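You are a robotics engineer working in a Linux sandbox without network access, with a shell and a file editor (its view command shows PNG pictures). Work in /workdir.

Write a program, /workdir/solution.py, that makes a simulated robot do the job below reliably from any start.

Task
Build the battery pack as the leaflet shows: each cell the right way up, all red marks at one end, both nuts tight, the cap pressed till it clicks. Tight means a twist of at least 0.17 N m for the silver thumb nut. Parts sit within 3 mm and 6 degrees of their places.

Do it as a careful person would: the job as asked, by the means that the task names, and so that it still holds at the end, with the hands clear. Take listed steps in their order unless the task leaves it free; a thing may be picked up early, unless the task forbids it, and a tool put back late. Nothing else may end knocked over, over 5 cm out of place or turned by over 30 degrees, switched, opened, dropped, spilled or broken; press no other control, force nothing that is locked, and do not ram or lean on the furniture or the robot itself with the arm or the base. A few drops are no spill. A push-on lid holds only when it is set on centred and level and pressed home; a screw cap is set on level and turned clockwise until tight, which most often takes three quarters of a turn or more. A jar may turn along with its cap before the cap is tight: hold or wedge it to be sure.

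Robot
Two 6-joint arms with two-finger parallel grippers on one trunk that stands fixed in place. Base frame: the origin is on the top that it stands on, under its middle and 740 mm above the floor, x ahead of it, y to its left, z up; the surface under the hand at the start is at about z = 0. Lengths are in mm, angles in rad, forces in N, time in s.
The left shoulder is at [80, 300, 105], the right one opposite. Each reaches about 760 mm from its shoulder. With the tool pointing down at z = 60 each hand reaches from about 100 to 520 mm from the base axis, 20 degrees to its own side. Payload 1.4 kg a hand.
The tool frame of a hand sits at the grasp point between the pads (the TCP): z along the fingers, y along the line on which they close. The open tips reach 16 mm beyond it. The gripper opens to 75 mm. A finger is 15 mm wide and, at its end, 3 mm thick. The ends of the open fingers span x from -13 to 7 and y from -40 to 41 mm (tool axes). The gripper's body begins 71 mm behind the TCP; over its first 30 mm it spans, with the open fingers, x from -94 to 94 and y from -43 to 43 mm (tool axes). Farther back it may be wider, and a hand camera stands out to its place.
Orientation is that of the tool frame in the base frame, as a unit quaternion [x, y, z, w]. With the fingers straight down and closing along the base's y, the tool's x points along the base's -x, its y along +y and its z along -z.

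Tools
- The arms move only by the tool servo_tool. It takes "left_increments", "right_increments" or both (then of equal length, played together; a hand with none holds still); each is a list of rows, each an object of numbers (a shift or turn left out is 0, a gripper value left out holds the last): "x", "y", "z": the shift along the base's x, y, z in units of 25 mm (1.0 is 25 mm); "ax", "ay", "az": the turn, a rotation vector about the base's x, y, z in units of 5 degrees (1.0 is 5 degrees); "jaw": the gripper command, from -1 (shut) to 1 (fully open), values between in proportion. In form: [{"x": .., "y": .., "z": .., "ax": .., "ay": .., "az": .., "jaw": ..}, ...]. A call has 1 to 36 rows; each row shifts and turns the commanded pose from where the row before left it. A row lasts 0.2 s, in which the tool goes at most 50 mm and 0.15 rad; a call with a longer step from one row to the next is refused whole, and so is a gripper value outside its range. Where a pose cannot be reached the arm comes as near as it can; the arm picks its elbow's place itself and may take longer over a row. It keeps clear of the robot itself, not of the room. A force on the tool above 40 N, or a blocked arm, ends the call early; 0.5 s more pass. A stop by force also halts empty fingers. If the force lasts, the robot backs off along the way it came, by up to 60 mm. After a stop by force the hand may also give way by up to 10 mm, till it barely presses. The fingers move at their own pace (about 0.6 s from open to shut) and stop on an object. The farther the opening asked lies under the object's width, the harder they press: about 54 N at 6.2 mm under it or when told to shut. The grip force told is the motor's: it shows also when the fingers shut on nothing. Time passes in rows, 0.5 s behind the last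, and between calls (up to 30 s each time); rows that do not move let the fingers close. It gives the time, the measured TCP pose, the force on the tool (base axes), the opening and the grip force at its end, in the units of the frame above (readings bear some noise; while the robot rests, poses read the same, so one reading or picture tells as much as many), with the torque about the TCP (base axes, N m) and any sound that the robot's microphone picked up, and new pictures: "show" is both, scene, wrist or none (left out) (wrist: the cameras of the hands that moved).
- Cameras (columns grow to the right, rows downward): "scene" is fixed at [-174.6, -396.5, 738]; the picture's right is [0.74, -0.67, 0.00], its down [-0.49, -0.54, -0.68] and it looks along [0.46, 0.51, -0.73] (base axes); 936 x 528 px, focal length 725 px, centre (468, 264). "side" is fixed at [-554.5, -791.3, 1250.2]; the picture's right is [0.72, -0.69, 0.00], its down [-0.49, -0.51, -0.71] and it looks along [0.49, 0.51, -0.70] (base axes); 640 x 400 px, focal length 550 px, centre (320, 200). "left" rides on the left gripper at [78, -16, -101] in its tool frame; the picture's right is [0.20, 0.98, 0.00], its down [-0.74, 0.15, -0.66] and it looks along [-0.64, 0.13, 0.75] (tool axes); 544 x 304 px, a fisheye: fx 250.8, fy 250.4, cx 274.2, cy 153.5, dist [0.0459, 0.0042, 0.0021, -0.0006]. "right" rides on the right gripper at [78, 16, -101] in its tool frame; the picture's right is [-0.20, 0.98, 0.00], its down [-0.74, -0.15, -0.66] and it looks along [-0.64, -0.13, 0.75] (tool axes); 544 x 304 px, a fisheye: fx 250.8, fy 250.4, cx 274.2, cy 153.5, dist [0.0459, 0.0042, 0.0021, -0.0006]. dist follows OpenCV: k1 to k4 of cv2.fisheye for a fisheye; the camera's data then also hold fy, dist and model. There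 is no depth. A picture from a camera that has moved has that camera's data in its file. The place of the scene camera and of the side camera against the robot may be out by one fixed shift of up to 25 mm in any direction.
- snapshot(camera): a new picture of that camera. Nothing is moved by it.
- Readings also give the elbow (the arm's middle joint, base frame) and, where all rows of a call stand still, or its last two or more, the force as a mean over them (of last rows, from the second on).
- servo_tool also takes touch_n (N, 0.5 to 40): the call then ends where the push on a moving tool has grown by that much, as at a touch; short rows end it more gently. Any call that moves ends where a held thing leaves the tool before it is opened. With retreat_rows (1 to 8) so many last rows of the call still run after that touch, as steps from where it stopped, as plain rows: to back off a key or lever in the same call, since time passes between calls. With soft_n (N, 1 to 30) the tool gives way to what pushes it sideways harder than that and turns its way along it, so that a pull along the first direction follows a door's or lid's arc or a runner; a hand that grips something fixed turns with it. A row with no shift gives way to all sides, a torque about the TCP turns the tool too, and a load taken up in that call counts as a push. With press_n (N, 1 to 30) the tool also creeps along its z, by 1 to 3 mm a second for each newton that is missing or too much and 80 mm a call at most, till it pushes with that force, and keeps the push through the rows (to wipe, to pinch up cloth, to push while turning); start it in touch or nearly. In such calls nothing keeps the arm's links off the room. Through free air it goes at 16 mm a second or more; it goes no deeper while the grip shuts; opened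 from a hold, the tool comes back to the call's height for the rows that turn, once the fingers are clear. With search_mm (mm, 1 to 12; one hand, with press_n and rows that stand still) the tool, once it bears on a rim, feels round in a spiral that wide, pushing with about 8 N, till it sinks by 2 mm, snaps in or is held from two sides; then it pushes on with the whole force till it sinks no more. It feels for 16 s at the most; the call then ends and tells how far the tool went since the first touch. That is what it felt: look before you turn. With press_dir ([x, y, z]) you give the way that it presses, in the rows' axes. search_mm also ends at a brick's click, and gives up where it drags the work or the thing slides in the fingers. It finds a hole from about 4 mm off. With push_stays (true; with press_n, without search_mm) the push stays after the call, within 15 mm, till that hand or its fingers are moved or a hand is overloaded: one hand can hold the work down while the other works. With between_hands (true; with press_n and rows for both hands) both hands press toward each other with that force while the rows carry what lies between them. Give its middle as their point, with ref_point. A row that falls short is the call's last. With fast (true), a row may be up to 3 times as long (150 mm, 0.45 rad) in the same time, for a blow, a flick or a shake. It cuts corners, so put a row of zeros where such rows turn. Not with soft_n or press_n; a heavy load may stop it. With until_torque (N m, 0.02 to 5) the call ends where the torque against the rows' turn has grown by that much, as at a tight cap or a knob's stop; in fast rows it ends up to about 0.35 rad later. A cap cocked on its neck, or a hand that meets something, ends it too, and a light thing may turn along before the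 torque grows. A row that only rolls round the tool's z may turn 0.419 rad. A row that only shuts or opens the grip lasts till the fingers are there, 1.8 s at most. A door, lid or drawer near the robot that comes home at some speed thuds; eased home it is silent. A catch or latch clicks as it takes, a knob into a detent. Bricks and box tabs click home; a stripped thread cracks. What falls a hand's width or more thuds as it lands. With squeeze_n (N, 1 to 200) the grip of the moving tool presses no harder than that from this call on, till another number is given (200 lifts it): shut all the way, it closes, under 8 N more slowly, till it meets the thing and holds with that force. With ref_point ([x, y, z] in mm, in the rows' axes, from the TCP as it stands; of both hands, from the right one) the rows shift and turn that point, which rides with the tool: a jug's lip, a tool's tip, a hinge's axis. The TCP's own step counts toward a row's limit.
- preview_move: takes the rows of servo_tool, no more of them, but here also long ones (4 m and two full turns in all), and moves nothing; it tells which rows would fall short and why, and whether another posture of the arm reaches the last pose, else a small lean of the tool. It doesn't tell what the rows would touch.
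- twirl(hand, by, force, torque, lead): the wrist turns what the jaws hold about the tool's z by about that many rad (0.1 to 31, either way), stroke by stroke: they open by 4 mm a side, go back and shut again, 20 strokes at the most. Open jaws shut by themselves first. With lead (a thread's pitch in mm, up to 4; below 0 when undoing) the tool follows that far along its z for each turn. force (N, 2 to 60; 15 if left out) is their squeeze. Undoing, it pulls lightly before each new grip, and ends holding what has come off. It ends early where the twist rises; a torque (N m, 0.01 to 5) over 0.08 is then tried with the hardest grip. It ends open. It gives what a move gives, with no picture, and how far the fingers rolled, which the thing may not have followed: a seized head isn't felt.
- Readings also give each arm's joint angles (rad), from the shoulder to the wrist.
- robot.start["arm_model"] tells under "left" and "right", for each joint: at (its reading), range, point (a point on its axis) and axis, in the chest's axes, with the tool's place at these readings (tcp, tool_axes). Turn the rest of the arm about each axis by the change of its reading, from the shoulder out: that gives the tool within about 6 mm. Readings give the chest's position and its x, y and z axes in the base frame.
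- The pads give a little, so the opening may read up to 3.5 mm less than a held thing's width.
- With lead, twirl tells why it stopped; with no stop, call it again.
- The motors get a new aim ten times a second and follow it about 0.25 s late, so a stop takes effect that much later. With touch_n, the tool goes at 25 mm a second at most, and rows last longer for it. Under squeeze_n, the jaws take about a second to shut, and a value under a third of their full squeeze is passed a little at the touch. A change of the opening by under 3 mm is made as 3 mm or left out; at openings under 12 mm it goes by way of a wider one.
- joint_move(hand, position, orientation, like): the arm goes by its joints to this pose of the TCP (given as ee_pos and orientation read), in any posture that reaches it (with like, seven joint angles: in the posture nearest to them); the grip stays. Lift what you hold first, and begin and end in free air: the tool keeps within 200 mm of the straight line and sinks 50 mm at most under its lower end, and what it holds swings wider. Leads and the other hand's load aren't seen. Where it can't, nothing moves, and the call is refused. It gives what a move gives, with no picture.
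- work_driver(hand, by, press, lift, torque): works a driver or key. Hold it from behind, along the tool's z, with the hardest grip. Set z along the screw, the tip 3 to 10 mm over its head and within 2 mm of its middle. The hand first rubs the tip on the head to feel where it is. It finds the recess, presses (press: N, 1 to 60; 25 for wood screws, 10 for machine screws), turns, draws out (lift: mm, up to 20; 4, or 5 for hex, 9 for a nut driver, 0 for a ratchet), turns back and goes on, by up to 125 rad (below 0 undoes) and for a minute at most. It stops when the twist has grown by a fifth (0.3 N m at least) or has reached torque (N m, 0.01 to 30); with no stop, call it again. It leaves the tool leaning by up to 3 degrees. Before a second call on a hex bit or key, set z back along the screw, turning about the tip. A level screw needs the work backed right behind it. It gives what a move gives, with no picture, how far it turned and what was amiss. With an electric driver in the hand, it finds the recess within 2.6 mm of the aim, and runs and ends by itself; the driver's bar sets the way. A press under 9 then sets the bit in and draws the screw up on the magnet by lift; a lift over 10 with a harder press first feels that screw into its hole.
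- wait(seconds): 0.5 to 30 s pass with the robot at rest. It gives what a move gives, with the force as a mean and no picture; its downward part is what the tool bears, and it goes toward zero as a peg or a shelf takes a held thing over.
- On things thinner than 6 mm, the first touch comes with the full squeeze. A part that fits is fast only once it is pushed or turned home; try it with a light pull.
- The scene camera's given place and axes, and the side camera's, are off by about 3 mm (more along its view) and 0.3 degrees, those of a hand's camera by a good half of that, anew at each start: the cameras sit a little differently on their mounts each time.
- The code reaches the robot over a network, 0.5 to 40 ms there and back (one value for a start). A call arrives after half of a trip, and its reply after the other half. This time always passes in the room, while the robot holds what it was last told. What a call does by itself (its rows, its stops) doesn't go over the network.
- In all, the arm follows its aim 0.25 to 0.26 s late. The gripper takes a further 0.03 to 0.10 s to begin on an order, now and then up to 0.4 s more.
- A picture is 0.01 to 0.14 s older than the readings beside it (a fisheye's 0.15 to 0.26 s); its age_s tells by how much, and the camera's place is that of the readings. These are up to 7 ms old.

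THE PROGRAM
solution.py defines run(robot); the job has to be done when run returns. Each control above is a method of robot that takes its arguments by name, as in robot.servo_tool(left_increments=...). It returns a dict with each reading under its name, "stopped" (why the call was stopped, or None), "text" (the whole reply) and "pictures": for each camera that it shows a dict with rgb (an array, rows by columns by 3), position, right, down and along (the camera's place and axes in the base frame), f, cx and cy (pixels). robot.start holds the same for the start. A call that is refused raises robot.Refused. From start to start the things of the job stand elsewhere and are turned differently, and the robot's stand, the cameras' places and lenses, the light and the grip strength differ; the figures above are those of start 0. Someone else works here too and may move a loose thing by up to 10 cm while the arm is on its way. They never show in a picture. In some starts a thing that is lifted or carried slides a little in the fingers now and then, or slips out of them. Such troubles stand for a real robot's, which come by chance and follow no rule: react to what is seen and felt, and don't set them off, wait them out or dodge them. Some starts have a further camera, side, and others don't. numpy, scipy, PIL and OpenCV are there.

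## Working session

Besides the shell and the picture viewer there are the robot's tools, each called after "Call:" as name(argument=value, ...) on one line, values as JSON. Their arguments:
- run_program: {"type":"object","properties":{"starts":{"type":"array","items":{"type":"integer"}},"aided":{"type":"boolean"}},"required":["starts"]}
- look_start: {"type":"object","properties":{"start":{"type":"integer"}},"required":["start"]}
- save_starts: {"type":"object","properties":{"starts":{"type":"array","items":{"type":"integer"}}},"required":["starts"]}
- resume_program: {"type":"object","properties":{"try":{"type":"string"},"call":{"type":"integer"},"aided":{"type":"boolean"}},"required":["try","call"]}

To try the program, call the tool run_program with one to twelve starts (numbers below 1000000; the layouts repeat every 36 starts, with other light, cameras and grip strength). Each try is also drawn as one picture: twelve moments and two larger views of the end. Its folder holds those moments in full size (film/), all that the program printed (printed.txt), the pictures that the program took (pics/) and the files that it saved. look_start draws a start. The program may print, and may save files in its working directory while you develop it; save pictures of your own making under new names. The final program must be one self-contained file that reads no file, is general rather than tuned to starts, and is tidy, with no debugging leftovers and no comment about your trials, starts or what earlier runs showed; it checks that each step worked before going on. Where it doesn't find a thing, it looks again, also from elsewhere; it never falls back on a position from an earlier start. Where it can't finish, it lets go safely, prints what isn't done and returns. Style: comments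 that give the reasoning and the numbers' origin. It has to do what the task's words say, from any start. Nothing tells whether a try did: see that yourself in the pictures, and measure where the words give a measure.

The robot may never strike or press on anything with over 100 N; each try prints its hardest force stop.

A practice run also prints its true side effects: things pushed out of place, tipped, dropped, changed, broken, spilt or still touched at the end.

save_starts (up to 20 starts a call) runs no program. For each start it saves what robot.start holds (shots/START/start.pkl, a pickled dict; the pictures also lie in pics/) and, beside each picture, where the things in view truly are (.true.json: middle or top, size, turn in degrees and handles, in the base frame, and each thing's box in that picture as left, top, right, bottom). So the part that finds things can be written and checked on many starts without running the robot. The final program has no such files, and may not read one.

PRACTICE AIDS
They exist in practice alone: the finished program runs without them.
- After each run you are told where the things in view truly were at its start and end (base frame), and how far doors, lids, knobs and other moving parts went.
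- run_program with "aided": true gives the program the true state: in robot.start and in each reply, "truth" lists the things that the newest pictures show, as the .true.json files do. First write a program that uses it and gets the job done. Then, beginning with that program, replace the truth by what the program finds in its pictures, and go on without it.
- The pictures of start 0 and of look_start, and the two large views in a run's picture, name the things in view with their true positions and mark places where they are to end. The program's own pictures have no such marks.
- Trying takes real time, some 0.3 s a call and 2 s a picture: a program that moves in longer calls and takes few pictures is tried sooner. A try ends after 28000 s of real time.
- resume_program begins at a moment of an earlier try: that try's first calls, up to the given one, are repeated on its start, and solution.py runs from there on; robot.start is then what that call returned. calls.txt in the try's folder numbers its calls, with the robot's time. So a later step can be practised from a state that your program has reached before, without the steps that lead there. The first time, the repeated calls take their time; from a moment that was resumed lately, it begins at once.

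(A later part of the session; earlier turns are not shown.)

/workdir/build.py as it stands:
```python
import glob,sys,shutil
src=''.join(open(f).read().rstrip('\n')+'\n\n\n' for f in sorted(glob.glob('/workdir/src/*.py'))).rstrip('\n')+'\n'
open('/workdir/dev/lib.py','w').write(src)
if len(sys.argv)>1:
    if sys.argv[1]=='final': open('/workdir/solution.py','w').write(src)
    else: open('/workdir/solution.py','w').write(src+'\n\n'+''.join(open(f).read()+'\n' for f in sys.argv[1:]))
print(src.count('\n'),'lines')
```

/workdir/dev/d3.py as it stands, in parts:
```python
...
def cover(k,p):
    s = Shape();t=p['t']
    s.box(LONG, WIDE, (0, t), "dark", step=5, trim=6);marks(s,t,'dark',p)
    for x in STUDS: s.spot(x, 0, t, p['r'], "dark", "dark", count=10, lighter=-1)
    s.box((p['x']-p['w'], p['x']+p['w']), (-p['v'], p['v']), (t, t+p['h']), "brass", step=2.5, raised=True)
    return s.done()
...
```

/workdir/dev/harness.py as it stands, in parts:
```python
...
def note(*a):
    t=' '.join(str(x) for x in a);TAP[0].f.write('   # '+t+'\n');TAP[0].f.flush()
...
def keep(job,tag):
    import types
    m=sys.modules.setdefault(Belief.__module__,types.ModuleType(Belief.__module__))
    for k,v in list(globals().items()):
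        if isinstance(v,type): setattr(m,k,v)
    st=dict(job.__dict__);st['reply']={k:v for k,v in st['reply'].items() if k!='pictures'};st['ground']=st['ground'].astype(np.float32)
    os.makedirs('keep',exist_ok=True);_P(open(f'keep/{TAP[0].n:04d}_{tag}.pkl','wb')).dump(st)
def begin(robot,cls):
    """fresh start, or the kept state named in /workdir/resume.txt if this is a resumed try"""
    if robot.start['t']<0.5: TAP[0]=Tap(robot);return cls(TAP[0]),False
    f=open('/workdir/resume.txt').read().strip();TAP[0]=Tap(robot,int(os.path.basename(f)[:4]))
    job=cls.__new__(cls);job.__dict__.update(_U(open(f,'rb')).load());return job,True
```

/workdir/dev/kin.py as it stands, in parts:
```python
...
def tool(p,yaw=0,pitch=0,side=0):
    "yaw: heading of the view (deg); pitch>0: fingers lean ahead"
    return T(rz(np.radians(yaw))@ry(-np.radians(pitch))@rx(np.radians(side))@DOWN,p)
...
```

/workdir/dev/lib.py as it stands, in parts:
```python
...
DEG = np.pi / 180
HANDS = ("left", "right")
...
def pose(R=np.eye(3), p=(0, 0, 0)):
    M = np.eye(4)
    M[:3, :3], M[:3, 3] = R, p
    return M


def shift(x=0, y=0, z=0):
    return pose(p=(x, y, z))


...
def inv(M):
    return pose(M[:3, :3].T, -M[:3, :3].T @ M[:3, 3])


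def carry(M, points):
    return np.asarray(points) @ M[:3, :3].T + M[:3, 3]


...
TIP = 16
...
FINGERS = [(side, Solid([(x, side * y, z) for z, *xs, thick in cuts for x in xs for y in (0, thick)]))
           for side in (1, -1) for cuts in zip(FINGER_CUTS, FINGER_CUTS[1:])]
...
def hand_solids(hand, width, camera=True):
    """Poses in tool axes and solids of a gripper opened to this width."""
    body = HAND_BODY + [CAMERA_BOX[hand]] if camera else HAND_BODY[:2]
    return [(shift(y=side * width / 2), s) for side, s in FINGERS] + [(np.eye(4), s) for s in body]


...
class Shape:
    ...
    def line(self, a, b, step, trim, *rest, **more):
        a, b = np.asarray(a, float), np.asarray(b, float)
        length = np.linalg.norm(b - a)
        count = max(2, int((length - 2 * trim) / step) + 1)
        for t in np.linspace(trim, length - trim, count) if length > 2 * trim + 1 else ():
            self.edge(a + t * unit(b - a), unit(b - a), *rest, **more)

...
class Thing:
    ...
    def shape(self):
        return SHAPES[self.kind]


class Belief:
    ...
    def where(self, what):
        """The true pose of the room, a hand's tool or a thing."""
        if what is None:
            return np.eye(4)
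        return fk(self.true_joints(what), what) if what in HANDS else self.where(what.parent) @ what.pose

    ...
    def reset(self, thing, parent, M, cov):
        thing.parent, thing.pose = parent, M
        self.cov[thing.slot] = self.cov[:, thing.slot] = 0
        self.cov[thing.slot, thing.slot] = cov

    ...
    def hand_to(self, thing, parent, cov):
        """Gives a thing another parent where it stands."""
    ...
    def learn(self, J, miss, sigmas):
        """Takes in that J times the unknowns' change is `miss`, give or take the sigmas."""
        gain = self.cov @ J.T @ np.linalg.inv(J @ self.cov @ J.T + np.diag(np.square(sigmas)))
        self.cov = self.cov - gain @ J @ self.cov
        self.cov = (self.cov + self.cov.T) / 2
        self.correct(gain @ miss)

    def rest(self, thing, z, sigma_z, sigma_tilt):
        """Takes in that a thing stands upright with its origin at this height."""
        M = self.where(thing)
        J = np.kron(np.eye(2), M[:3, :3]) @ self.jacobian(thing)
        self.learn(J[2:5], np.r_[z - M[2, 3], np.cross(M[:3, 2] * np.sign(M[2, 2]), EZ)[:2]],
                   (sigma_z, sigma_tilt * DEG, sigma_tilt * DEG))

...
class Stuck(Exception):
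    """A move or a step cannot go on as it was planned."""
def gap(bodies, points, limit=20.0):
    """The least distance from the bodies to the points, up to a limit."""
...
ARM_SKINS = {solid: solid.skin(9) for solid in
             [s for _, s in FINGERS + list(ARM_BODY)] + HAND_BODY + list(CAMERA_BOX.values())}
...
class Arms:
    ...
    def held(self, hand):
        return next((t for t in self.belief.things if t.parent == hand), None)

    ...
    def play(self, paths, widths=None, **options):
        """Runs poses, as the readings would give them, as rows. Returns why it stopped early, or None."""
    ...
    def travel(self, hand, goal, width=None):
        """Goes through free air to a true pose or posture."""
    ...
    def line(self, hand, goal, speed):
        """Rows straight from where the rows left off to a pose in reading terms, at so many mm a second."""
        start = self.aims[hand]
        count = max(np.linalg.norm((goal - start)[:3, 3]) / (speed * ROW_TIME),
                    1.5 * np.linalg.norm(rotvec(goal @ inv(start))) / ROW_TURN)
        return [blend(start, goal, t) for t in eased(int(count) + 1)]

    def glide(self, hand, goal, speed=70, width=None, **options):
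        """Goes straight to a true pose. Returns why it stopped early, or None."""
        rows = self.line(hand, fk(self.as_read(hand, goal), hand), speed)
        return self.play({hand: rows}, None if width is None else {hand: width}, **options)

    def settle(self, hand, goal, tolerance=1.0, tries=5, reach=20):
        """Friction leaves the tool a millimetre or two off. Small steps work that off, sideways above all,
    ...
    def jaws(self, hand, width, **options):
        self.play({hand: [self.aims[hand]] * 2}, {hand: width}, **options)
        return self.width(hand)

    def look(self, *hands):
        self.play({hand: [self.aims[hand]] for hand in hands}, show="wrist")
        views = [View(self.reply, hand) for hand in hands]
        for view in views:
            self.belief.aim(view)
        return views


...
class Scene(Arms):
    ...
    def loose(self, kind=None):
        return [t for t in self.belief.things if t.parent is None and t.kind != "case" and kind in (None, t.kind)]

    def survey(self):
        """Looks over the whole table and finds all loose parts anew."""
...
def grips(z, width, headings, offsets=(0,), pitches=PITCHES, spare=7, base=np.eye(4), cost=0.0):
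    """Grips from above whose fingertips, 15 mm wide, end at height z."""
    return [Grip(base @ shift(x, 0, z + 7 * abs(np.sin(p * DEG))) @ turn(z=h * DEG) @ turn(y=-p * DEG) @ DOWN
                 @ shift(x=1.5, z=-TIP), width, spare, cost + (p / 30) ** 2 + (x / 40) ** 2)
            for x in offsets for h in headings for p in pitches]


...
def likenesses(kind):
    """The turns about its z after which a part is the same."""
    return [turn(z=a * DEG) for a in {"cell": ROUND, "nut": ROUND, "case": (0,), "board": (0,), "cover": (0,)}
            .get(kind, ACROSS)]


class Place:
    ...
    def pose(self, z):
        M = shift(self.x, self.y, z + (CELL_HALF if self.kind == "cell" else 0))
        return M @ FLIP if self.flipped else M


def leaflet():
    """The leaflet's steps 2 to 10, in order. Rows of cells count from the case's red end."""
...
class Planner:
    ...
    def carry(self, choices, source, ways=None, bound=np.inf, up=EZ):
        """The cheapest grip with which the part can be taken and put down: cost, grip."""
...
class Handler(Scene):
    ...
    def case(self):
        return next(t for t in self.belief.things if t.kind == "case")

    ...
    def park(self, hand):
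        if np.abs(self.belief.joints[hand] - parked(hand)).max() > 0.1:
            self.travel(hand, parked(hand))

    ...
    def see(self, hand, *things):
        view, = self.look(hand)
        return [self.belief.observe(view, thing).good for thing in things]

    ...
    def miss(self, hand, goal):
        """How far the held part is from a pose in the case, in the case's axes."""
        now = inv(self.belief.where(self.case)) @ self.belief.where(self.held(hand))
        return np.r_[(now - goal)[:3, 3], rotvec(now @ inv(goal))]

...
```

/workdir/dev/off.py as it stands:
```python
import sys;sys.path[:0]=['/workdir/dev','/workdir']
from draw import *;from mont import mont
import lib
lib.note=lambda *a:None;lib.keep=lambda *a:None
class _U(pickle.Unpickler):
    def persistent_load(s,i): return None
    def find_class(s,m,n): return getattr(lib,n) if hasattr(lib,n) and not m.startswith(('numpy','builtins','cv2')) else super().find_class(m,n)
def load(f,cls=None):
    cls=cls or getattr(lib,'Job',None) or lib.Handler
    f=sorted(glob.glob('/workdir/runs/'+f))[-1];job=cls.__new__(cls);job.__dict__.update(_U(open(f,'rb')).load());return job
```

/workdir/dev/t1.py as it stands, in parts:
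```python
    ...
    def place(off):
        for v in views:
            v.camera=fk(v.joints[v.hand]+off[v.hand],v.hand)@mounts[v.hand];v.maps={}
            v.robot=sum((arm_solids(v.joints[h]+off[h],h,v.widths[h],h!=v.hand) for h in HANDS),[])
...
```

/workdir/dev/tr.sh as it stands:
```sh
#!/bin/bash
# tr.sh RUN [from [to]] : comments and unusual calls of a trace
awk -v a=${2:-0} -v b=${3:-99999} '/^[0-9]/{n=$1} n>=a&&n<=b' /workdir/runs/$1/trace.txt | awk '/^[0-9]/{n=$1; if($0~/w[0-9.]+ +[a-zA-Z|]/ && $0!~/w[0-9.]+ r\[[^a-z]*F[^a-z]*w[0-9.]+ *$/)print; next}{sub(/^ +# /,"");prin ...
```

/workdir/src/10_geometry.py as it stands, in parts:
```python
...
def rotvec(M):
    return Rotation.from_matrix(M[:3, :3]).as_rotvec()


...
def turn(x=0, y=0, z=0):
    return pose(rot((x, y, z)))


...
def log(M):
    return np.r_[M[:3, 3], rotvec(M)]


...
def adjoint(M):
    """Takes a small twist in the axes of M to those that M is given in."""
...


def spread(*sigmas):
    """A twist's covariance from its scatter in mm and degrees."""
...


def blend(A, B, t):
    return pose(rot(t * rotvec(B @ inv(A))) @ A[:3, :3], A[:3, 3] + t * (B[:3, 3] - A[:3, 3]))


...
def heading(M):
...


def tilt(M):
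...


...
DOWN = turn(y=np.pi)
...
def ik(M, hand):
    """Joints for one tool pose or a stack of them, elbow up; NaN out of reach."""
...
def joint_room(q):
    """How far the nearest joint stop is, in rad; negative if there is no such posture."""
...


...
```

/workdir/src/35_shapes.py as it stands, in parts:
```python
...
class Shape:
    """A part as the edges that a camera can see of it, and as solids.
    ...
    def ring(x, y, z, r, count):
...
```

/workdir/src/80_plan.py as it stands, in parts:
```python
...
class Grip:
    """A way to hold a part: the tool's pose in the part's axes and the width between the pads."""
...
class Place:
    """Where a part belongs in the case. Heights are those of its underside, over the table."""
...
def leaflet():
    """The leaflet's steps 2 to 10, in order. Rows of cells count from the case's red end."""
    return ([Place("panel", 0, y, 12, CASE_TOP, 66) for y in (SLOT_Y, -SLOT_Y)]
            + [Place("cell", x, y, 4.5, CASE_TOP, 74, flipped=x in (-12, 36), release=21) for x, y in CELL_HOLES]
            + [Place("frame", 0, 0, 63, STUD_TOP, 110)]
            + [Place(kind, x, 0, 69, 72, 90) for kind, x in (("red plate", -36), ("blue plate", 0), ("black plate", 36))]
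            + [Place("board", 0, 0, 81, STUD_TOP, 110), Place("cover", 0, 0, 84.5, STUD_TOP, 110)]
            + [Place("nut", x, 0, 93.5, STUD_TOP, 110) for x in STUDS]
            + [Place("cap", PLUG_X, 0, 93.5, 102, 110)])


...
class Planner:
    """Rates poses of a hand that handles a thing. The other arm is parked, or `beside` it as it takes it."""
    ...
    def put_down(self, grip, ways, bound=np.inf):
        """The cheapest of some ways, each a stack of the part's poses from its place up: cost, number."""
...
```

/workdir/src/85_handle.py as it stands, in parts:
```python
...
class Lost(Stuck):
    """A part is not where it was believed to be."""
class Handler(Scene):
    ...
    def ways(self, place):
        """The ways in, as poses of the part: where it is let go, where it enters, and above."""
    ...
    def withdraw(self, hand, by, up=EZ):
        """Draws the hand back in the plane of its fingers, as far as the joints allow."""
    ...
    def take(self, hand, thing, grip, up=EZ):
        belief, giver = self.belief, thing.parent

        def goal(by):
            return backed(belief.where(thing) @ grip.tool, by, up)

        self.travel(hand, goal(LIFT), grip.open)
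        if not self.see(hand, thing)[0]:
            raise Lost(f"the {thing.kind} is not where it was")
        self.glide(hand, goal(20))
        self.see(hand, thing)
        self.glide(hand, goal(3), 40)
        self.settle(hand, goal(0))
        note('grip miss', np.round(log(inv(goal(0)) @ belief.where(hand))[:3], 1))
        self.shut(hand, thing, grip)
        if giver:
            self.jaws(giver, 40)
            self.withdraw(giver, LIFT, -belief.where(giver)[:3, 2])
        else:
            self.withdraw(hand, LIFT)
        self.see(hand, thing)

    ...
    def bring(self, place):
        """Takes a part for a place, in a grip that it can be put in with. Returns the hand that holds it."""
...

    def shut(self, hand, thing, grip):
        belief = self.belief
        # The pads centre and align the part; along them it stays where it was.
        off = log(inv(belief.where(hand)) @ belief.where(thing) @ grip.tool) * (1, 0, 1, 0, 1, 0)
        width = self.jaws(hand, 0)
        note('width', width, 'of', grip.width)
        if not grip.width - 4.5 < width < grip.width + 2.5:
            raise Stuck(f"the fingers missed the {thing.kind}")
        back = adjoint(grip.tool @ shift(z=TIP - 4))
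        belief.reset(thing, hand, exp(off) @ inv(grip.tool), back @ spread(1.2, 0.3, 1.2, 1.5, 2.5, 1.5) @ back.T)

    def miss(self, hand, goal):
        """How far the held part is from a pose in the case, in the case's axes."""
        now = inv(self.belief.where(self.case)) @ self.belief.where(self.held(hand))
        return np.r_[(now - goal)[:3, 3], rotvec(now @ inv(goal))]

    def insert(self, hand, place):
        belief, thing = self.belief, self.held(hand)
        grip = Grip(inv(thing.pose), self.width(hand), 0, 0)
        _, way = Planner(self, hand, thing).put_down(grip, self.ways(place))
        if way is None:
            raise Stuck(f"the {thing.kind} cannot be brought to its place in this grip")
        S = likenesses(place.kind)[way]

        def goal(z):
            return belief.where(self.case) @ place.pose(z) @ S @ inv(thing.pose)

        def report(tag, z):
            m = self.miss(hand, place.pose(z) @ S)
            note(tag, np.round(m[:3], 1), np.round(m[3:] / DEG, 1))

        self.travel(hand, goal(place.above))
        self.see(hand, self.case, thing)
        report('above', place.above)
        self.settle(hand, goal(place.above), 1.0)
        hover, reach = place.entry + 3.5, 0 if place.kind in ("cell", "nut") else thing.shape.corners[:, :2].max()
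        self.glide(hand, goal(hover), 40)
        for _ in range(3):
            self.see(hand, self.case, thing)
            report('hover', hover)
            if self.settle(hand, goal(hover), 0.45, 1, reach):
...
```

```bash
cd /workdir; ls runs/020_start1/keep; cat > dev/x4.py <<'E'
def run(robot):
    job,res=begin(robot,Handler);b=job.belief;h=next(h for h in HANDS if job.held(h));th=job.held(h);place=leaflet()[11]
    S=min(likenesses(th.kind),key=lambda S:np.abs(job.miss(h,place.pose(72)@S)[3:]).max())
    frame=next(t for t in b.things if t.kind=='frame')
    def goal(z,dx=0,dy=0): return b.where(job.case)@shift(dx,dy)@place.pose(z)@S@inv(th.pose)
    def rep(tag):
        m=job.miss(h,place.pose(69)@S);print(tag,m[:3],m[3:]/DEG,job.reply['t'],job.reply[h+'_contact_force'])
    for dx,dy,mode in ((-2,0,'s'),(0,2.5,'s'),(2,-2,'s'),(-2,0,'w'),(0,2.5,'w'),(2,-2,'w')):
        job.glide(h,goal(77,dx,dy),30);job.see(h,frame,th);job.settle(h,goal(76,dx,dy),.7,4)
        job.play({h:job.line(h,shift(z=-9)@job.aims[h],20)});rep('down')
        if mode=='s':
            job.play({h:[job.aims[h]]*3},press_n=6,search_mm=4,press_dir=[0,0,-1]);print([l for l in job.reply['text'].split('\n') if not l.startswith(('left','right','chest','t:'))])
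        else:
            A=job.aims[h]
            for r in (2,3.5,5):
                job.play({h:[shift(r*np.cos(a),r*np.sin(a))@A for a in np.arange(1,11)*.2*np.pi]+[A]});rep(f' r{r}')
                if job.miss(h,place.pose(69)@S)[2]<1.3: break
        rep('after');job.see(h,frame,th);rep('seen');print()
E
echo /workdir/runs/020_start1/keep/0456_hover.pkl > resume.txt; python3 build.py dev/harness.py dev/x4.py
```

```text
0439_held.pkl
0456_hover.pkl
0462_done.pkl
0476_held.pkl
0512_hover.pkl
0518_done.pkl
0530_held.pkl
0569_hover.pkl
0575_done.pkl
0585_held.pkl
0619_hover.pkl
0625_done.pkl
0635_held.pkl
0651_hover.pkl
0657_done.pkl
1749 lines
```

Call:
resume_program(try="020_start1", call=456)

```text
start 1: the program ran to its end; ended at 782 s after 52 calls; force stops 0; side effects: bp plus is still touched; picture: runs/022_start1/film.png
truly, at the start (base frame, mm): cell case middle [349.0, 21.0, 51.0], turned -170.0 degrees; teal cell middle [226.0, 343.0, 33.0], turned -61.0 degrees; teal cell middle [335.0, 249.0, 39.0], turned -79.0 degrees; teal cell middle [244.0, 260.0, 15.0], turned -97.0 degrees; teal cell middle [239.0, 216.0, 15.0], turned -97.0 degrees; teal cell middle [344.0, 205.0, 39.0], turned -79.0 degrees; teal cell middle [353.0, 161.0, 39.0], turned -79.0 degrees; teal cell middle [232.0, 169.0, 15.0], turned -97.0 degrees; teal cell middle [227.0, 126.0, 15.0], turned -97.0 degrees; yellow side panel middle [434.0, 235.0, 31.0], turned -102.0 degrees; yellow side panel middle [473.0, 227.0, 31.0], turned -102.0 degrees; white cell frame middle [221.0, -210.0, 16.0], turned -47.0 degrees; red contact plate middle [346.0, -87.0, 6.0], turned 131.0 degrees; blue bridge plate middle [124.0, 6.0, 6.0], turned -178.0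 degrees; black contact plate middle [480.0, -4.0, 6.0], turned 71.0 degrees; green balance board middle [350.0, -221.0, 18.0], turned -77.0 degrees
truly, at the end (base frame, mm): cell case middle [349.0, 21.0, 51.0], turned -170.0 degrees; teal cell middle [335.0, 30.0, 37.0], turned -141.0 degrees; teal cell middle [382.0, 39.0, 36.0], turned -98.0 degrees; teal cell middle [315.0, 2.0, 37.0], turned 45.0 degrees; teal cell middle [311.0, 26.0, 37.0], turned 96.0 degrees; teal cell middle [386.0, 15.0, 37.0], turned 52.0 degrees; teal cell middle [339.0, 7.0, 37.0], turned -143.0 degrees; teal cell middle [363.0, 11.0, 37.0], turned -72.0 degrees; teal cell middle [358.0, 35.0, 37.0], turned 2.0 degrees; yellow side panel middle [352.0, -4.0, 37.0], turned -170.0 degrees; yellow side panel middle [344.0, 46.0, 37.0], turned -170.0 degrees; white cell frame middle [348.0, 21.0, 68.0], turned 10.0 degrees; red contact plate middle [383.0, 26.0, 75.0], turned 9.0 degrees; blue bridge plate middle [124.0, 6.0, 6.0], turned -178.0 degrees; black contact plate middle [480.0, -4.0, 6.0], turned 71.0 degrees; green balance board middle [350.0, -221.0, 18.0], turned -77.0 degrees
down [-4.05 -0.44  3.79] [-0.05  0.13 -0.02] 687.7 [0.8, 1.2, 6.0]
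['the right tool went since the first touch: [0.8, -0.6, -1.5]']
after [-4.52 -1.71  1.6 ] [-3.28  6.64 -1.34] 704.6 [-2.8, -3.1, 4.8]
seen [-5.76 -0.47  4.17] [-3.31  6.9  -1.46] 705.3 [-1.1, -1.0, 6.4]

down [0.54 1.55 4.37] [-0.43  0.29 -0.01] 711.1 [4.6, 3.8, 7.6]
['the right tool went since the first touch: [-3.0, -0.1, -3.6]']
after [ 3.77  0.13 -0.  ] [-0.2   0.41  0.03] 727.8 [-0.3, -3.4, 8.7]
seen [3.26 0.55 0.71] [-0.24  0.47  0.  ] 728.5 [-0.8, -1.8, 8.3]

down [ 3.28 -0.56  1.13] [ 0.28 -0.24 -0.01] 734.3 [4.4, 3.7, 7.5]
['the right tool went since the first touch: [-0.3, 0.1, -0.1]']
after [ 2.84  0.39 -0.14] [-0.86  0.32  0.48] 751.1 [-0.5, -1.7, 7.4]
seen [ 1.66 -0.51  1.12] [-1.11  0.59  0.49] 751.8 [-0.9, -1.3, 8.2]

down [1.14 0.17 1.01] [-0.24 -0.39 -0.01] 757.7 [-2.3, -3.1, 4.2]
 r2 [1.21 0.81 1.4 ] [-0.3  -0.31  0.03] 760.4 [-1.3, -2.2, 3.7]
 r3.5 [0.81 1.   0.86] [-0.26 -0.46  0.09] 763.1 [0.5, 1.2, 5.7]
after [0.81 1.   0.86] [-0.26 -0.46  0.09] 763.1 [0.5, 1.2, 5.7]
seen [ 1.42 -0.15  1.1 ] [-0.38 -0.47  0.26] 763.9 [0.8, 0.5, 6.5]

down [1.75 2.07 1.61] [-0.34 -0.03 -0.05] 769.6 [2.3, 3.9, 6.1]
 r2 [1.65 2.48 1.28] [-0.17 -0.24  0.11] 772.4 [-1.0, 0.7, 3.9]
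after [1.65 2.48 1.28] [-0.17 -0.24  0.11] 772.4 [-1.0, 0.7, 3.9]
seen [1.76 1.04 1.35] [-0.29 -0.19  0.19] 773.1 [0.4, 0.4, 4.4]

down [ 3.6  -1.21  1.25] [ 0.04 -0.5  -0.02] 778.9 [3.0, 3.8, 6.8]
 r2 [ 3.75 -1.39  1.29] [ 0.02 -0.29 -0.14] 781.6 [1.9, 1.9, 4.3]
after [ 3.75 -1.39  1.29] [ 0.02 -0.29 -0.14] 781.6 [1.9, 1.9, 4.3]
seen [2.82 0.41 1.84] [ 0.13 -0.24 -0.29] 782.3 [1.4, 0.6, 5.2]
```

```bash
cd /workdir; python3 - <<'E'
p='src/85_handle.py';s=open(p).read()
a=s.index("    def shut(self")
s=s[:a]+'''    def shut(self, hand, thing, grip):
        belief = self.belief
        width = self.jaws(hand, 0)
        note('width', width, 'of', grip.width)
        if not grip.width - 4.5 < width < grip.width + 2.5:
            raise Stuck(f"the fingers missed the {thing.kind}")
        # The pads centre and align the part; along them it stays about where it was.
        pads = grip.tool @ shift(z=TIP - 4)
        belief.hand_to(thing, hand, spread_at(pads, 0.4, 3, 0.4, 6, 1.5, 6))
        off = log(inv(shift(z=TIP - 4)) @ thing.pose @ pads)
        J = np.zeros((6, len(belief.cov)))
        J[:, thing.slot] = adjoint(inv(pads))
        belief.learn(J[1::2], -off[1::2], (0.25, 1.2 * DEG, 1.2 * DEG))

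    def pack(self):
        """What shows best where the pack stands: the case and the topmost of frame, board and cover."""
        return [self.case] + [t for t in self.seated() if t.kind in SLABS][-1:]

    def seated(self):
        return sorted((t for t in self.belief.things if t.parent is self.case), key=lambda t: t.pose[2, 3])

    def miss(self, thing, goal):
        """How far a part is from a pose in the case, in the case's axes."""
        now = inv(self.belief.where(self.case)) @ self.belief.where(thing)
        return np.r_[(now - goal)[:3, 3], rotvec(now @ inv(goal))]

    def lower(self, hand, place, z):
        """Lowers the held part to a height. The joints slip by about a millimetre at a time, more than
        some parts have room for, so one that is caught on a rim is wiggled under a light push."""
        def above():
            return self.miss(self.held(hand), place.pose(z))[2]

        centre = shift(z=-above() - 2) @ self.aims[hand]
        self.play({hand: self.line(hand, centre, 25)})
        for radius in (2, 3, 4, 5):
            note('lower', z, self.miss(self.held(hand), place.pose(z))[:3].round(1))
            if above() < 1.8:
                return True
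            circle = [shift(*at) @ centre for at, *_ in Shape.ring(0, 0, 0, radius, 12)]
            self.play({hand: circle + [centre]})
        return above() < 1.8

    def insert(self, hand, place):
        belief, thing = self.belief, self.held(hand)
        grip = Grip(inv(thing.pose), self.width(hand), 0, 0)
        _, way = Planner(self, hand, thing).put_down(grip, self.ways(place))
        if way is None:
            raise Stuck(f"the {thing.kind} cannot be brought to its place in this grip")
        S = likenesses(place.kind)[way]

        def goal(z):
            return belief.where(self.case) @ place.pose(z) @ S @ inv(thing.pose)

        def report(tag, z):
            m = self.miss(thing, place.pose(z) @ S)
            note(tag, np.round(m[:3], 1), np.round(m[3:] / DEG, 1))

        self.travel(hand, goal(place.above))
        self.see(hand, *self.pack(), thing)
        hover, reach = place.entry + 4, 0 if place.kind in ("cell", "nut") else thing.shape.corners[:, :2].max()
        for _ in range(4):
            self.glide(hand, goal(hover), 40)
            self.settle(hand, goal(hover), 1.2, 4, reach)
            self.see(hand, *self.pack(), thing)
            self.settle(hand, goal(hover), 0.6, 10, reach)
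            report('hover', hover)
            keep(self, 'hover')
            if all(self.lower(hand, place, z) for z in sorted({max(place.entry - 5, place.release), place.release})[::-1]):
                break
        else:
            raise Stuck(f"the {thing.kind} does not go in")
        self.jaws(hand, grip.width + 8)
        belief.reset(thing, self.case, place.pose(place.seat) @ S, spread(1, 1, 2, 4, 4, 2))
        self.withdraw(hand, 30)
        self.see(hand, *[t for t in self.pack() if t is not thing], thing)
        report('seated', place.seat)
        belief.reset(thing, self.case, place.pose(place.seat) @ S, spread(0.25, 0.25, 0.5, 0.3, 0.3, 0.2))
'''
s=s.replace("""            raise Lost(f"the {thing.kind} is not where it was")
""","""            raise Lost(f"the {thing.kind} is not where it was")
        M = belief.where(thing)
        if thing.kind not in ("cell", "panel") and abs(M[2, 3]) < 2.5 and tilt(M) < 5 * DEG:
            belief.rest(thing, 0, 0.3, 0.3)
""")
open(p,'w').write(s)
p='src/10_geometry.py';s=open(p).read()
s=s.replace('''def blend(''','''def spread_at(M, *sigmas):
    """The same for a scatter about another point and along its axes."""
    return adjoint(M) @ spread(*sigmas) @ adjoint(M).T


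def blend(''')
open(p,'w').write(s)
p='src/35_shapes.py';s=open(p).read()
s+='''SLABS = ("frame", "board", "cover")
'''
open(p,'w').write(s)
p='src/80_plan.py';s=open(p).read()
s=s.replace("Place(kind, x, 0, 69, 72, 90)","Place(kind, x, 0, 69.5, 73, 90)").replace('Place("board", 0, 0, 81,','Place("board", 0, 0, 81.5,').replace('Place("cover", 0, 0, 84.5,','Place("cover", 0, 0, 85,')
open(p,'w').write(s)
E
cat > dev/x3.py <<'E'
def run(robot):
    job,res=begin(robot,Handler)
    if not res: job.survey();keep(job,'survey')
    done=len(job.seated())
    for t in job.seated():
        if t.kind=='frame': job.belief.reset(t,job.case,shift(z=63)@turn(z=np.pi*round(heading(t.pose)/np.pi)),spread(.25,.25,.5,.3,.3,.2))
    for place in leaflet()[done:16]:
        t=time.time()
        try:
            hand=next((h for h in HANDS if job.held(h)),None) or job.bring(place)
            keep(job,'held');job.insert(hand,place);keep(job,'done')
        except Stuck as e: print(place.kind,e);break
        print(place.kind,round(time.time()-t))
E
echo /workdir/runs/019_start1/keep/0429_done.pkl > resume.txt; python3 build.py dev/harness.py dev/x3.py
cat > /tmp/a.py <<'E'
from draw import *
for z in (108,120,130):
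    row=[]
    for r in range(140,420,20):
        a=np.arange(0,360,10)*DEG
        q=ik(np.array([shift(60+r,300,z)@turn(z=x)@DOWN for x in a]),'left');row.append(f"{r}:{int((joint_room(q)>.04).sum()*10)}")
    print(z,*row)
E
./py /tmp/a.py
```

```text
1779 lines
108 140:270 160:270 180:250 200:250 220:250 240:250 260:250 280:250 300:250 320:250 340:250 360:250 380:250 400:200
120 140:270 160:270 180:250 200:250 220:250 240:250 260:250 280:250 300:250 320:250 340:250 360:250 380:240 400:120
130 140:230 160:270 180:250 200:250 220:250 240:250 260:250 280:250 300:250 320:250 340:250 360:250 380:140 400:80
```

Call:
resume_program(try="019_start1", call=429)

```text
start 1: the program ran to its end; ended at 831 s after 120 calls; force stops 0; side effects: none; picture: runs/023_start1/film.png
truly, at the start (base frame, mm): cell case middle [349.0, 21.0, 51.0], turned -170.0 degrees; teal cell middle [226.0, 343.0, 33.0], turned -61.0 degrees; teal cell middle [335.0, 249.0, 39.0], turned -79.0 degrees; teal cell middle [244.0, 260.0, 15.0], turned -97.0 degrees; teal cell middle [239.0, 216.0, 15.0], turned -97.0 degrees; teal cell middle [344.0, 205.0, 39.0], turned -79.0 degrees; teal cell middle [353.0, 161.0, 39.0], turned -79.0 degrees; teal cell middle [232.0, 169.0, 15.0], turned -97.0 degrees; teal cell middle [227.0, 126.0, 15.0], turned -97.0 degrees; yellow side panel middle [434.0, 235.0, 31.0], turned -102.0 degrees; yellow side panel middle [473.0, 227.0, 31.0], turned -102.0 degrees; white cell frame middle [221.0, -210.0, 16.0], turned -47.0 degrees; red contact plate middle [346.0, -87.0, 6.0], turned 131.0 degrees; blue bridge plate middle [124.0, 6.0, 6.0], turned -178.0 degrees; black contact plate middle [480.0, -4.0, 6.0], turned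 71.0 degrees; green balance board middle [350.0, -221.0, 18.0], turned -77.0 degrees
truly, at the end (base frame, mm): cell case middle [349.0, 21.0, 51.0], turned -170.0 degrees; teal cell middle [335.0, 31.0, 37.0], turned -141.0 degrees; teal cell middle [382.0, 39.0, 37.0], turned -98.0 degrees; teal cell middle [387.0, 16.0, 37.0], turned 52.0 degrees; teal cell middle [359.0, 35.0, 37.0], turned 2.0 degrees; yellow side panel middle [352.0, -4.0, 37.0], turned -170.0 degrees; yellow side panel middle [344.0, 46.0, 37.0], turned -170.0 degrees; white cell frame middle [349.0, 21.0, 68.0], turned 10.0 degrees; red contact plate middle [385.0, 28.0, 75.0], turned 10.0 degrees; blue bridge plate middle [349.0, 21.0, 75.0], turned 11.0 degrees; black contact plate middle [315.0, 15.0, 75.0], turned 10.0 degrees; green balance board middle [349.0, 21.0, 84.0], turned -170.0 degrees; grey pack cover middle [349.0, 21.0, 93.0], turned -170.0 degrees; silver thumb nut middle [206.0, 22.0, 6.0], turned -121.0 degrees; silver thumb nut middle [210.0, -96.0, 6.0], turned -79.0 degrees; orange socket cap middle [146.0, -51.0, 7.0], turned -97.0 degrees
red plate 85
blue plate 30
black plate 24
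board 25
cover 26
```

```bash
cd /workdir; dev/tr.sh 023_start1 | grep -E "lower|hover|seated|plan|BAD" | cut -c1-100; ls runs/023_start1/keep | tail -2
```

```text
 plan red plate right 1.23 0 pitch 24 [-8.  0. 21.]
440 fit3 r case q0.78 n10 BAD d[1.4,0.5,-1.6] [0.2,-0.3,0.0] sd[1.2,1.3,1.1]
449 hover [0.3 0.  0. ] [-0.1  0.  -0.1]
450 lower 69.5 [-0.8 -1.1  3.7]
451 lower 69.5 [-1.3 -0.8  3.4]
452 lower 69.5 [-1.9 -0.8  3.4]
453 lower 69.5 [-2.1 -0.8  3.4]
457 hover [ 0.3 -0.   0.7] [ 0.2 -0.  -0. ]
458 lower 69.5 [-1.  -0.2  3.8]
459 lower 69.5 [-1.4  0.5  3.2]
460 lower 69.5 [-1.6 -0.6  3.6]
461 lower 69.5 [-2.  -1.5  4.1]
465 hover [0.1 0.5 1. ] [ 0.3 -0.1  0. ]
466 lower 69.5 [ 0.3 -0.4  0.5]
469 seated [-0.2 -0.6 -0.2] [-0.4 -2.5  0. ]
469 plan blue plate right 0.86 0 pitch 16 [ 6. -0. 21.]
483 hover [-0.2 -0.1 -0.9] [ 0.5 -0.3 -0.1]
484 lower 69.5 [-0.1  0.4  0.1]
487 seated [-0.6  0.4 -0.4] [-0.  -0.4  0.2]
487 plan black plate right 2.06 0 pitch 24 [-8.  0. 21.]
501 hover [ 0.2  0.2 -0.7] [ 0.2 -0.1 -0. ]
502 lower 69.5 [-1.1 -0.   0.1]
505 seated [-0.3 -0.7  0.9] [-0.7  1.7  0.9]
505 plan board right 2.04 0 pitch 16 [-8. -0. 15.]
517 fit45 r case q0.00 n0 BAD d[0.0,0.0,0.0] [0.0,0.0,0.0] sd[1.2,1.3,1.1]
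517 fit46 r frame q0.00 n0 BAD d[0.0,0.0,0.0] [0.0,0.0,0.0] sd[1.1,1.1,1.1]
519 fit48 r case q0.00 n0 BAD d[0.0,0.0,0.0] [0.0,0.0,0.0] sd[1.2,1.2,1.1]
519 fit49 r frame q0.00 n0 BAD d[0.0,0.0,0.0] [0.0,0.0,0.0] sd[1.1,1.1,1.1]
522 hover [0.2 0.1 1. ] [-0.   0.1  0.2]
523 lower 98 [ 0.2 -0.  -3.2]
524 lower 81.5 [ 0.3  0.3 -0.2]
527 fit51 r case q0.67 n12 BAD d[1.6,0.5,-1.6] [0.2,-0.3,0.1] sd[1.3,1.3,1.1]
527 seated [ 0.   0.  -0.7] [0.2 0.3 0.2]
527 plan cover right 1.5 0 pitch 16 [20. -0. 18.]
539 fit56 r case q0.00 n0 BAD d[0.0,0.0,0.0] [0.0,0.0,0.0] sd[1.2,1.3,1.1]
541 fit59 r case q0.00 n0 BAD d[0.0,0.0,0.0] [0.0,0.0,0.0] sd[0.6,0.7,0.8]
544 hover [ 0.2  0.  -0.6] [ 0.2 -0.3  0.2]
545 lower 98 [ 0.8  0.1 -2.2]
546 lower 85 [-0.1 -0.2 -0.8]
549 fit62 r case q0.44 n20 BAD d[0.6,0.2,-0.6] [0.1,-0.1,0.0] sd[1.1,1.1,1.0]
549 seated [-0.2  0.  -0.8] [-0.4  0.   0.1]
0544_hover.pkl
0549_done.pkl
```

```bash
cd /workdir
cat > /tmp/a.py <<'E'
from off import *
job=load('023_start1/keep/0549*');b=job.belief
for upto in (0,15,16):
  pts=np.concatenate([job.case.shape.skin]+[carry(t.pose,t.shape.skin) for t in job.seated()[:upto]])
  for z in (14,20):
    for h in (0,180):
        out=[]
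        for p in (0,8,16,24,32,42,52,-12,-24,-36):
            ok=[x for x in range(-64,65,4) for g in grips(z,58,(h,),(x,),(p,)) if gap([(g.tool@M,s) for M,s in hand_solids('left',58)[len(FINGERS):]],pts)>4 and min(carry(g.tool@M,s.corners)[:,2].min() for M,s in hand_solids('left',58))>4]
            if ok: out.append(f"p{p}:{min(ok,key=abs)}")
        print(upto,z,h,*out)
E
./py /tmp/a.py
```

```text
0 14 0 p0:-36 p8:-28 p16:0 p24:0 p32:0 p42:-52 p-12:52 p-24:36 p-36:24
0 14 180 p0:36 p8:28 p16:0 p24:0 p32:0 p42:52 p-12:-52 p-24:-36 p-36:-24
0 20 0 p0:-36 p8:-12 p16:0 p24:0 p32:0 p42:-44 p-12:52 p-24:36 p-36:24
0 20 180 p0:36 p8:12 p16:0 p24:0 p32:0 p42:44 p-12:-52 p-24:-36 p-36:-24
15 14 0 p0:-36 p8:-28 p16:4 p32:-64 p42:-52 p-12:52 p-24:44 p-36:28
15 14 180 p0:36 p8:28 p16:-4 p32:64 p42:52 p-12:-52 p-24:-44 p-36:-28
15 20 0 p0:-36 p8:-12 p16:0 p24:0 p32:12 p42:-44 p-12:52 p-24:36 p-36:32
15 20 180 p0:36 p8:12 p16:0 p24:0 p32:56 p42:44 p-12:-52 p-24:-36 p-36:-32
16 14 0 p32:-64 p42:-52 p-12:60 p-24:44 p-36:28
16 14 180 p32:64 p42:52 p-12:-60 p-24:-44 p-36:-28
16 20 0 p32:-56 p42:-44 p-12:60 p-24:44 p-36:32
16 20 180 p32:56 p42:44 p-12:-60 p-24:-44 p-36:-32
```

```bash
cd /workdir; cat > dev/x4.py <<'E'
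def run(robot):
    job,res=begin(robot,Handler);job.park('right');job.look('left','right')
    for t in job.reply['truth']:
        if 'cell' not in t['name'] and 'panel' not in t['name']: print({k:v for k,v in t.items() if k!='box'})
    for t in job.loose(): print(t.kind,job.belief.where(t)[:3,3])
    print(job.belief.where(job.case)[:3,3])
E
echo /workdir/runs/023_start1/keep/0549_done.pkl > resume.txt; python3 build.py dev/harness.py dev/x4.py
```

```text
1779 lines
```

Call:
resume_program(try="023_start1", call=549, aided=true)

```text
start 1: the program ran to its end; ended at 836 s after 2 calls; force stops 0; side effects: none; picture: runs/024_start1/film.png
truly, at the start (base frame, mm): cell case middle [349.0, 21.0, 51.0], turned -170.0 degrees; teal cell middle [226.0, 343.0, 33.0], turned -61.0 degrees; teal cell middle [335.0, 249.0, 39.0], turned -79.0 degrees; teal cell middle [244.0, 260.0, 15.0], turned -97.0 degrees; teal cell middle [239.0, 216.0, 15.0], turned -97.0 degrees; teal cell middle [344.0, 205.0, 39.0], turned -79.0 degrees; teal cell middle [353.0, 161.0, 39.0], turned -79.0 degrees; teal cell middle [232.0, 169.0, 15.0], turned -97.0 degrees; teal cell middle [227.0, 126.0, 15.0], turned -97.0 degrees; yellow side panel middle [434.0, 235.0, 31.0], turned -102.0 degrees; yellow side panel middle [473.0, 227.0, 31.0], turned -102.0 degrees; white cell frame middle [221.0, -210.0, 16.0], turned -47.0 degrees; red contact plate middle [346.0, -87.0, 6.0], turned 131.0 degrees; blue bridge plate middle [124.0, 6.0, 6.0], turned -178.0 degrees; black contact plate middle [480.0, -4.0, 6.0], turned 71.0 degrees; green balance board middle [350.0, -221.0, 18.0], turned -77.0 degrees
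truly, at the end (base frame, mm): cell case middle [349.0, 21.0, 51.0], turned -170.0 degrees; yellow side panel middle [352.0, -4.0, 37.0], turned -170.0 degrees; yellow side panel middle [344.0, 46.0, 37.0], turned -170.0 degrees; white cell frame middle [349.0, 21.0, 68.0], turned 10.0 degrees; red contact plate middle [385.0, 28.0, 75.0], turned 10.0 degrees; blue bridge plate middle [349.0, 21.0, 75.0], turned 11.0 degrees; black contact plate middle [315.0, 15.0, 75.0], turned 10.0 degrees; green balance board middle [349.0, 21.0, 84.0], turned -170.0 degrees; grey pack cover middle [349.0, 21.0, 93.0], turned -170.0 degrees; silver thumb nut middle [206.0, 22.0, 6.0], turned -121.0 degrees; silver thumb nut middle [210.0, -96.0, 6.0], turned -79.0 degrees; orange socket cap middle [146.0, -51.0, 7.0], turned -97.0 degrees; purple standoff middle [270.0, -368.0, 21.0], turned -90.0 degrees; purple standoff middle [230.0, -368.0, 21.0], turned -90.0 degrees; purple standoff middle [310.0, -368.0, 21.0], turned -90.0 degrees; purple standoff middle [350.0, -368.0, 21.0], turned -90.0 degrees
{'name': 'red contact plate', 'centre': [385.0, 28.0, 75.0], 'size': [20.0, 45.0, 12.0], 'yaw': 10.0, 'tilt': 0, 'foot_top_z': [69.0, 81.0]}
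{'name': 'blue bridge plate', 'centre': [349.0, 21.0, 75.0], 'size': [44.0, 45.0, 12.0], 'yaw': 11.0, 'tilt': 0, 'foot_top_z': [69.0, 81.0]}
{'name': 'black contact plate', 'centre': [315.0, 15.0, 75.0], 'size': [20.0, 45.0, 12.0], 'yaw': 10.0, 'tilt': 0, 'foot_top_z': [69.0, 81.0]}
{'name': 'green balance board', 'centre': [349.0, 21.0, 84.0], 'size': [140.0, 58.0, 5.0], 'yaw': -170.0, 'tilt': 0, 'foot_top_z': [81.0, 86.0]}
{'name': 'grey pack cover', 'centre': [349.0, 21.0, 93.0], 'size': [140.0, 58.0, 18.0], 'yaw': -170.0, 'tilt': 0, 'foot_top_z': [84.0, 102.0]}
{'name': 'silver thumb nut', 'centre': [206.0, 22.0, 6.0], 'size': [25.0, 25.0, 12.0], 'yaw': -121.0, 'tilt': 0, 'foot_top_z': [0.0, 12.0]}
{'name': 'silver thumb nut', 'centre': [210.0, -96.0, 6.0], 'size': [25.0, 25.0, 12.0], 'yaw': -79.0, 'tilt': 0, 'foot_top_z': [0.0, 12.0]}
{'name': 'orange socket cap', 'centre': [146.0, -51.0, 7.0], 'size': [21.0, 13.0, 14.0], 'yaw': -97.0, 'tilt': 0, 'foot_top_z': [0.0, 14.0]}
{'name': 'purple standoff', 'centre': [270.0, -368.0, 21.0], 'size': [12.0, 12.0, 30.0], 'yaw': -90.0, 'tilt': 0, 'foot_top_z': [6.0, 36.0]}
{'name': 'purple standoff', 'centre': [230.0, -368.0, 21.0], 'size': [12.0, 12.0, 30.0], 'yaw': -90.0, 'tilt': 0, 'foot_top_z': [6.0, 36.0]}
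{'name': 'purple standoff', 'centre': [310.0, -368.0, 21.0], 'size': [12.0, 12.0, 30.0], 'yaw': -90.0, 'tilt': 0, 'foot_top_z': [6.0, 36.0]}
{'name': 'purple standoff', 'centre': [350.0, -368.0, 21.0], 'size': [12.0, 12.0, 30.0], 'yaw': -90.0, 'tilt': 0, 'foot_top_z': [6.0, 36.0]}
nut [194.75  25.66  -1.35]
nut [199.2  -93.23  -2.98]
cap [135.68 -47.44  -2.87]
[338.69  24.03  -0.22]
```

```bash
cd /workdir; ./py dev/sf.py 009_start1,009_start3 k=4 w=60 h=55 c=5 raw=1 kind=nut,cap n=15; grep -h "nut\|cap" runs/009_start1/trace.txt runs/009_start3/trace.txt | cut -c1-110 | head -20
```

```text
   # fit0 l nut q0.56 n58 ok d[1.1, 0.1, 5.2] [-2.5, -1.4, 0.1] sd[3.4, 3.7, 4.3]
   # fit1 l nut q0.77 n57 ok d[-1.3, -0.9, 0.0] [-0.1, 0.3, -0.1] sd[2.0, 2.1, 2.5]
   # fit2 l nut q0.68 n59 ok d[1.5, 0.9, 0.3] [0.2, -1.0, 0.1] sd[1.6, 2.4, 2.3]
   # fit10 r cap q0.66 n41 ok d[1.5, -0.3, 0.1] [-0.1, 1.3, -0.7] sd[3.3, 3.2, 4.1]
   # fit11 r cap q0.76 n41 ok d[-3.8, 0.8, 4.5] [3.1, 1.7, -0.4] sd[2.1, 1.4, 2.6]
   # fit2 r nut q0.83 n59 ok d[1.2, 1.6, 1.4] [-0.8, -0.5, -0.0] sd[3.3, 3.3, 4.1]
   # fit3 r nut q0.66 n58 ok d[0.6, -1.2, 1.1] [-0.3, 0.4, -0.1] sd[1.8, 1.6, 2.1]
   # fit12 r cap q0.92 n41 ok d[1.7, 1.1, 0.1] [3.4, 2.2, -1.3] sd[3.3, 3.3, 4.1]
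   # fit13 r cap q0.92 n41 ok d[0.2, -0.5, -1.1] [-1.2, 0.1, 0.2] sd[2.0, 1.4, 2.4]
   # fit14 r cap q0.83 n41 ok d[0.2, -0.3, 0.5] [0.9, -0.5, -0.1] sd[1.5, 1.3, 1.6]
```

View /workdir/v/a.png

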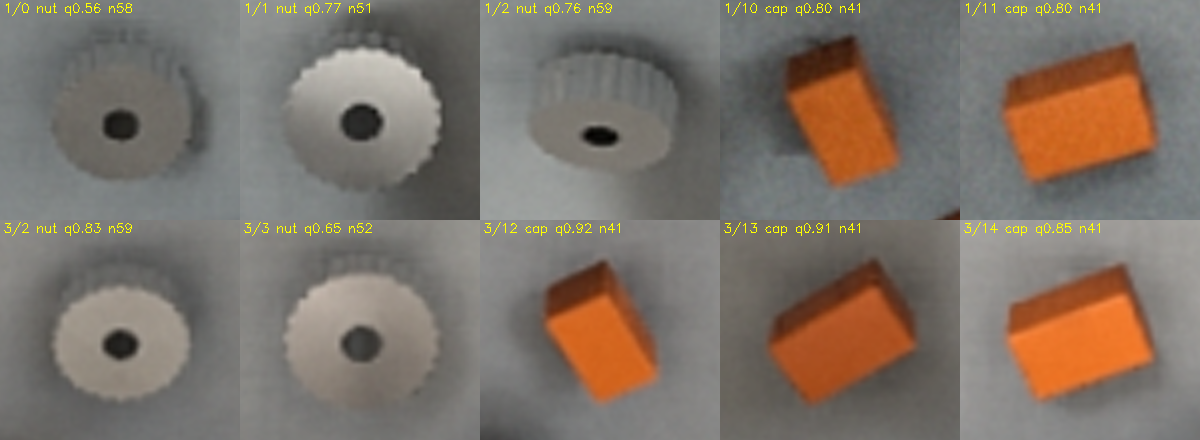

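```bash
cd /workdir; cat > /tmp/a.py <<'E'
from off import *
job=load('023_start1/keep/0549*');b=job.belief
pts=np.concatenate([job.case.shape.skin]+[carry(t.pose,t.shape.skin) for t in job.seated()])
G=[]
for z in (10,16):
  for h in (0,180):
    for p in (32,42,52,-24,-34,-44):
      for x in (48,60):
        g=grips(z,58,(h,),(x,),(p,))[0];H=[(g.tool@M,s) for M,s in hand_solids('left',58)]
        if gap(H[len(FINGERS):],pts)>4 and min(carry(M,s.corners)[:,2].min() for M,s in H)>6:
            cloud=np.concatenate([carry(M,ARM_SKINS[s]) for M,s in H])
            sw=min(gap([(shift(-60,0,zz)@turn(z=a*DEG)@DOWN@M,s) for M,s in hand_solids('right',40)],cloud,40) for a in range(0,360,20) for zz in (110,125))
            G.append((g,z,h,p,x,round(sw)))
print([g[1:] for g in G])
for yaw in (60,75,90,105,120):
    row=[]
    for x in (150,200,250,300,340):
        M=shift(x,0)@turn(z=yaw*DEG)
        r=joint_room(ik(np.array([M@g[0].tool for g in G]),'left'));i=[k for k in np.argsort([-g[5] for g in G]) if r[k]>.1]
        row.append(f"{x}:{G[i[0]][3:] if i else None}")
    print(yaw,*row)
E
./py /tmp/a.py
```

```text
[(10, 0, -24, 48, -15), (10, 0, -24, 60, -12), (10, 0, -34, 48, -7), (10, 0, -34, 60, -3), (10, 180, 42, 60, 19), (16, 0, -24, 48, -21), (16, 0, -24, 60, -16), (16, 0, -34, 48, -8), (16, 0, -34, 60, -4), (16, 0, -44, 48, 0), (16, 0, -44, 60, 6), (16, 180, 32, 60, 4), (16, 180, 42, 48, 9), (16, 180, 42, 60, 16)]
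60 150:(42, 60, 19) 200:(42, 60, 19) 250:(42, 60, 19) 300:(42, 60, 19) 340:(42, 60, 19)
75 150:(42, 60, 19) 200:(42, 60, 19) 250:(42, 60, 19) 300:(42, 60, 19) 340:(42, 60, 19)
90 150:(42, 60, 19) 200:(42, 60, 19) 250:(42, 60, 19) 300:(42, 60, 19) 340:(42, 60, 19)
105 150:(42, 60, 19) 200:(42, 60, 19) 250:(42, 60, 19) 300:(42, 60, 19) 340:(42, 60, 19)
120 150:(42, 60, 19) 200:(42, 60, 19) 250:(42, 60, 19) 300:(42, 60, 19) 340:(42, 60, 19)
```

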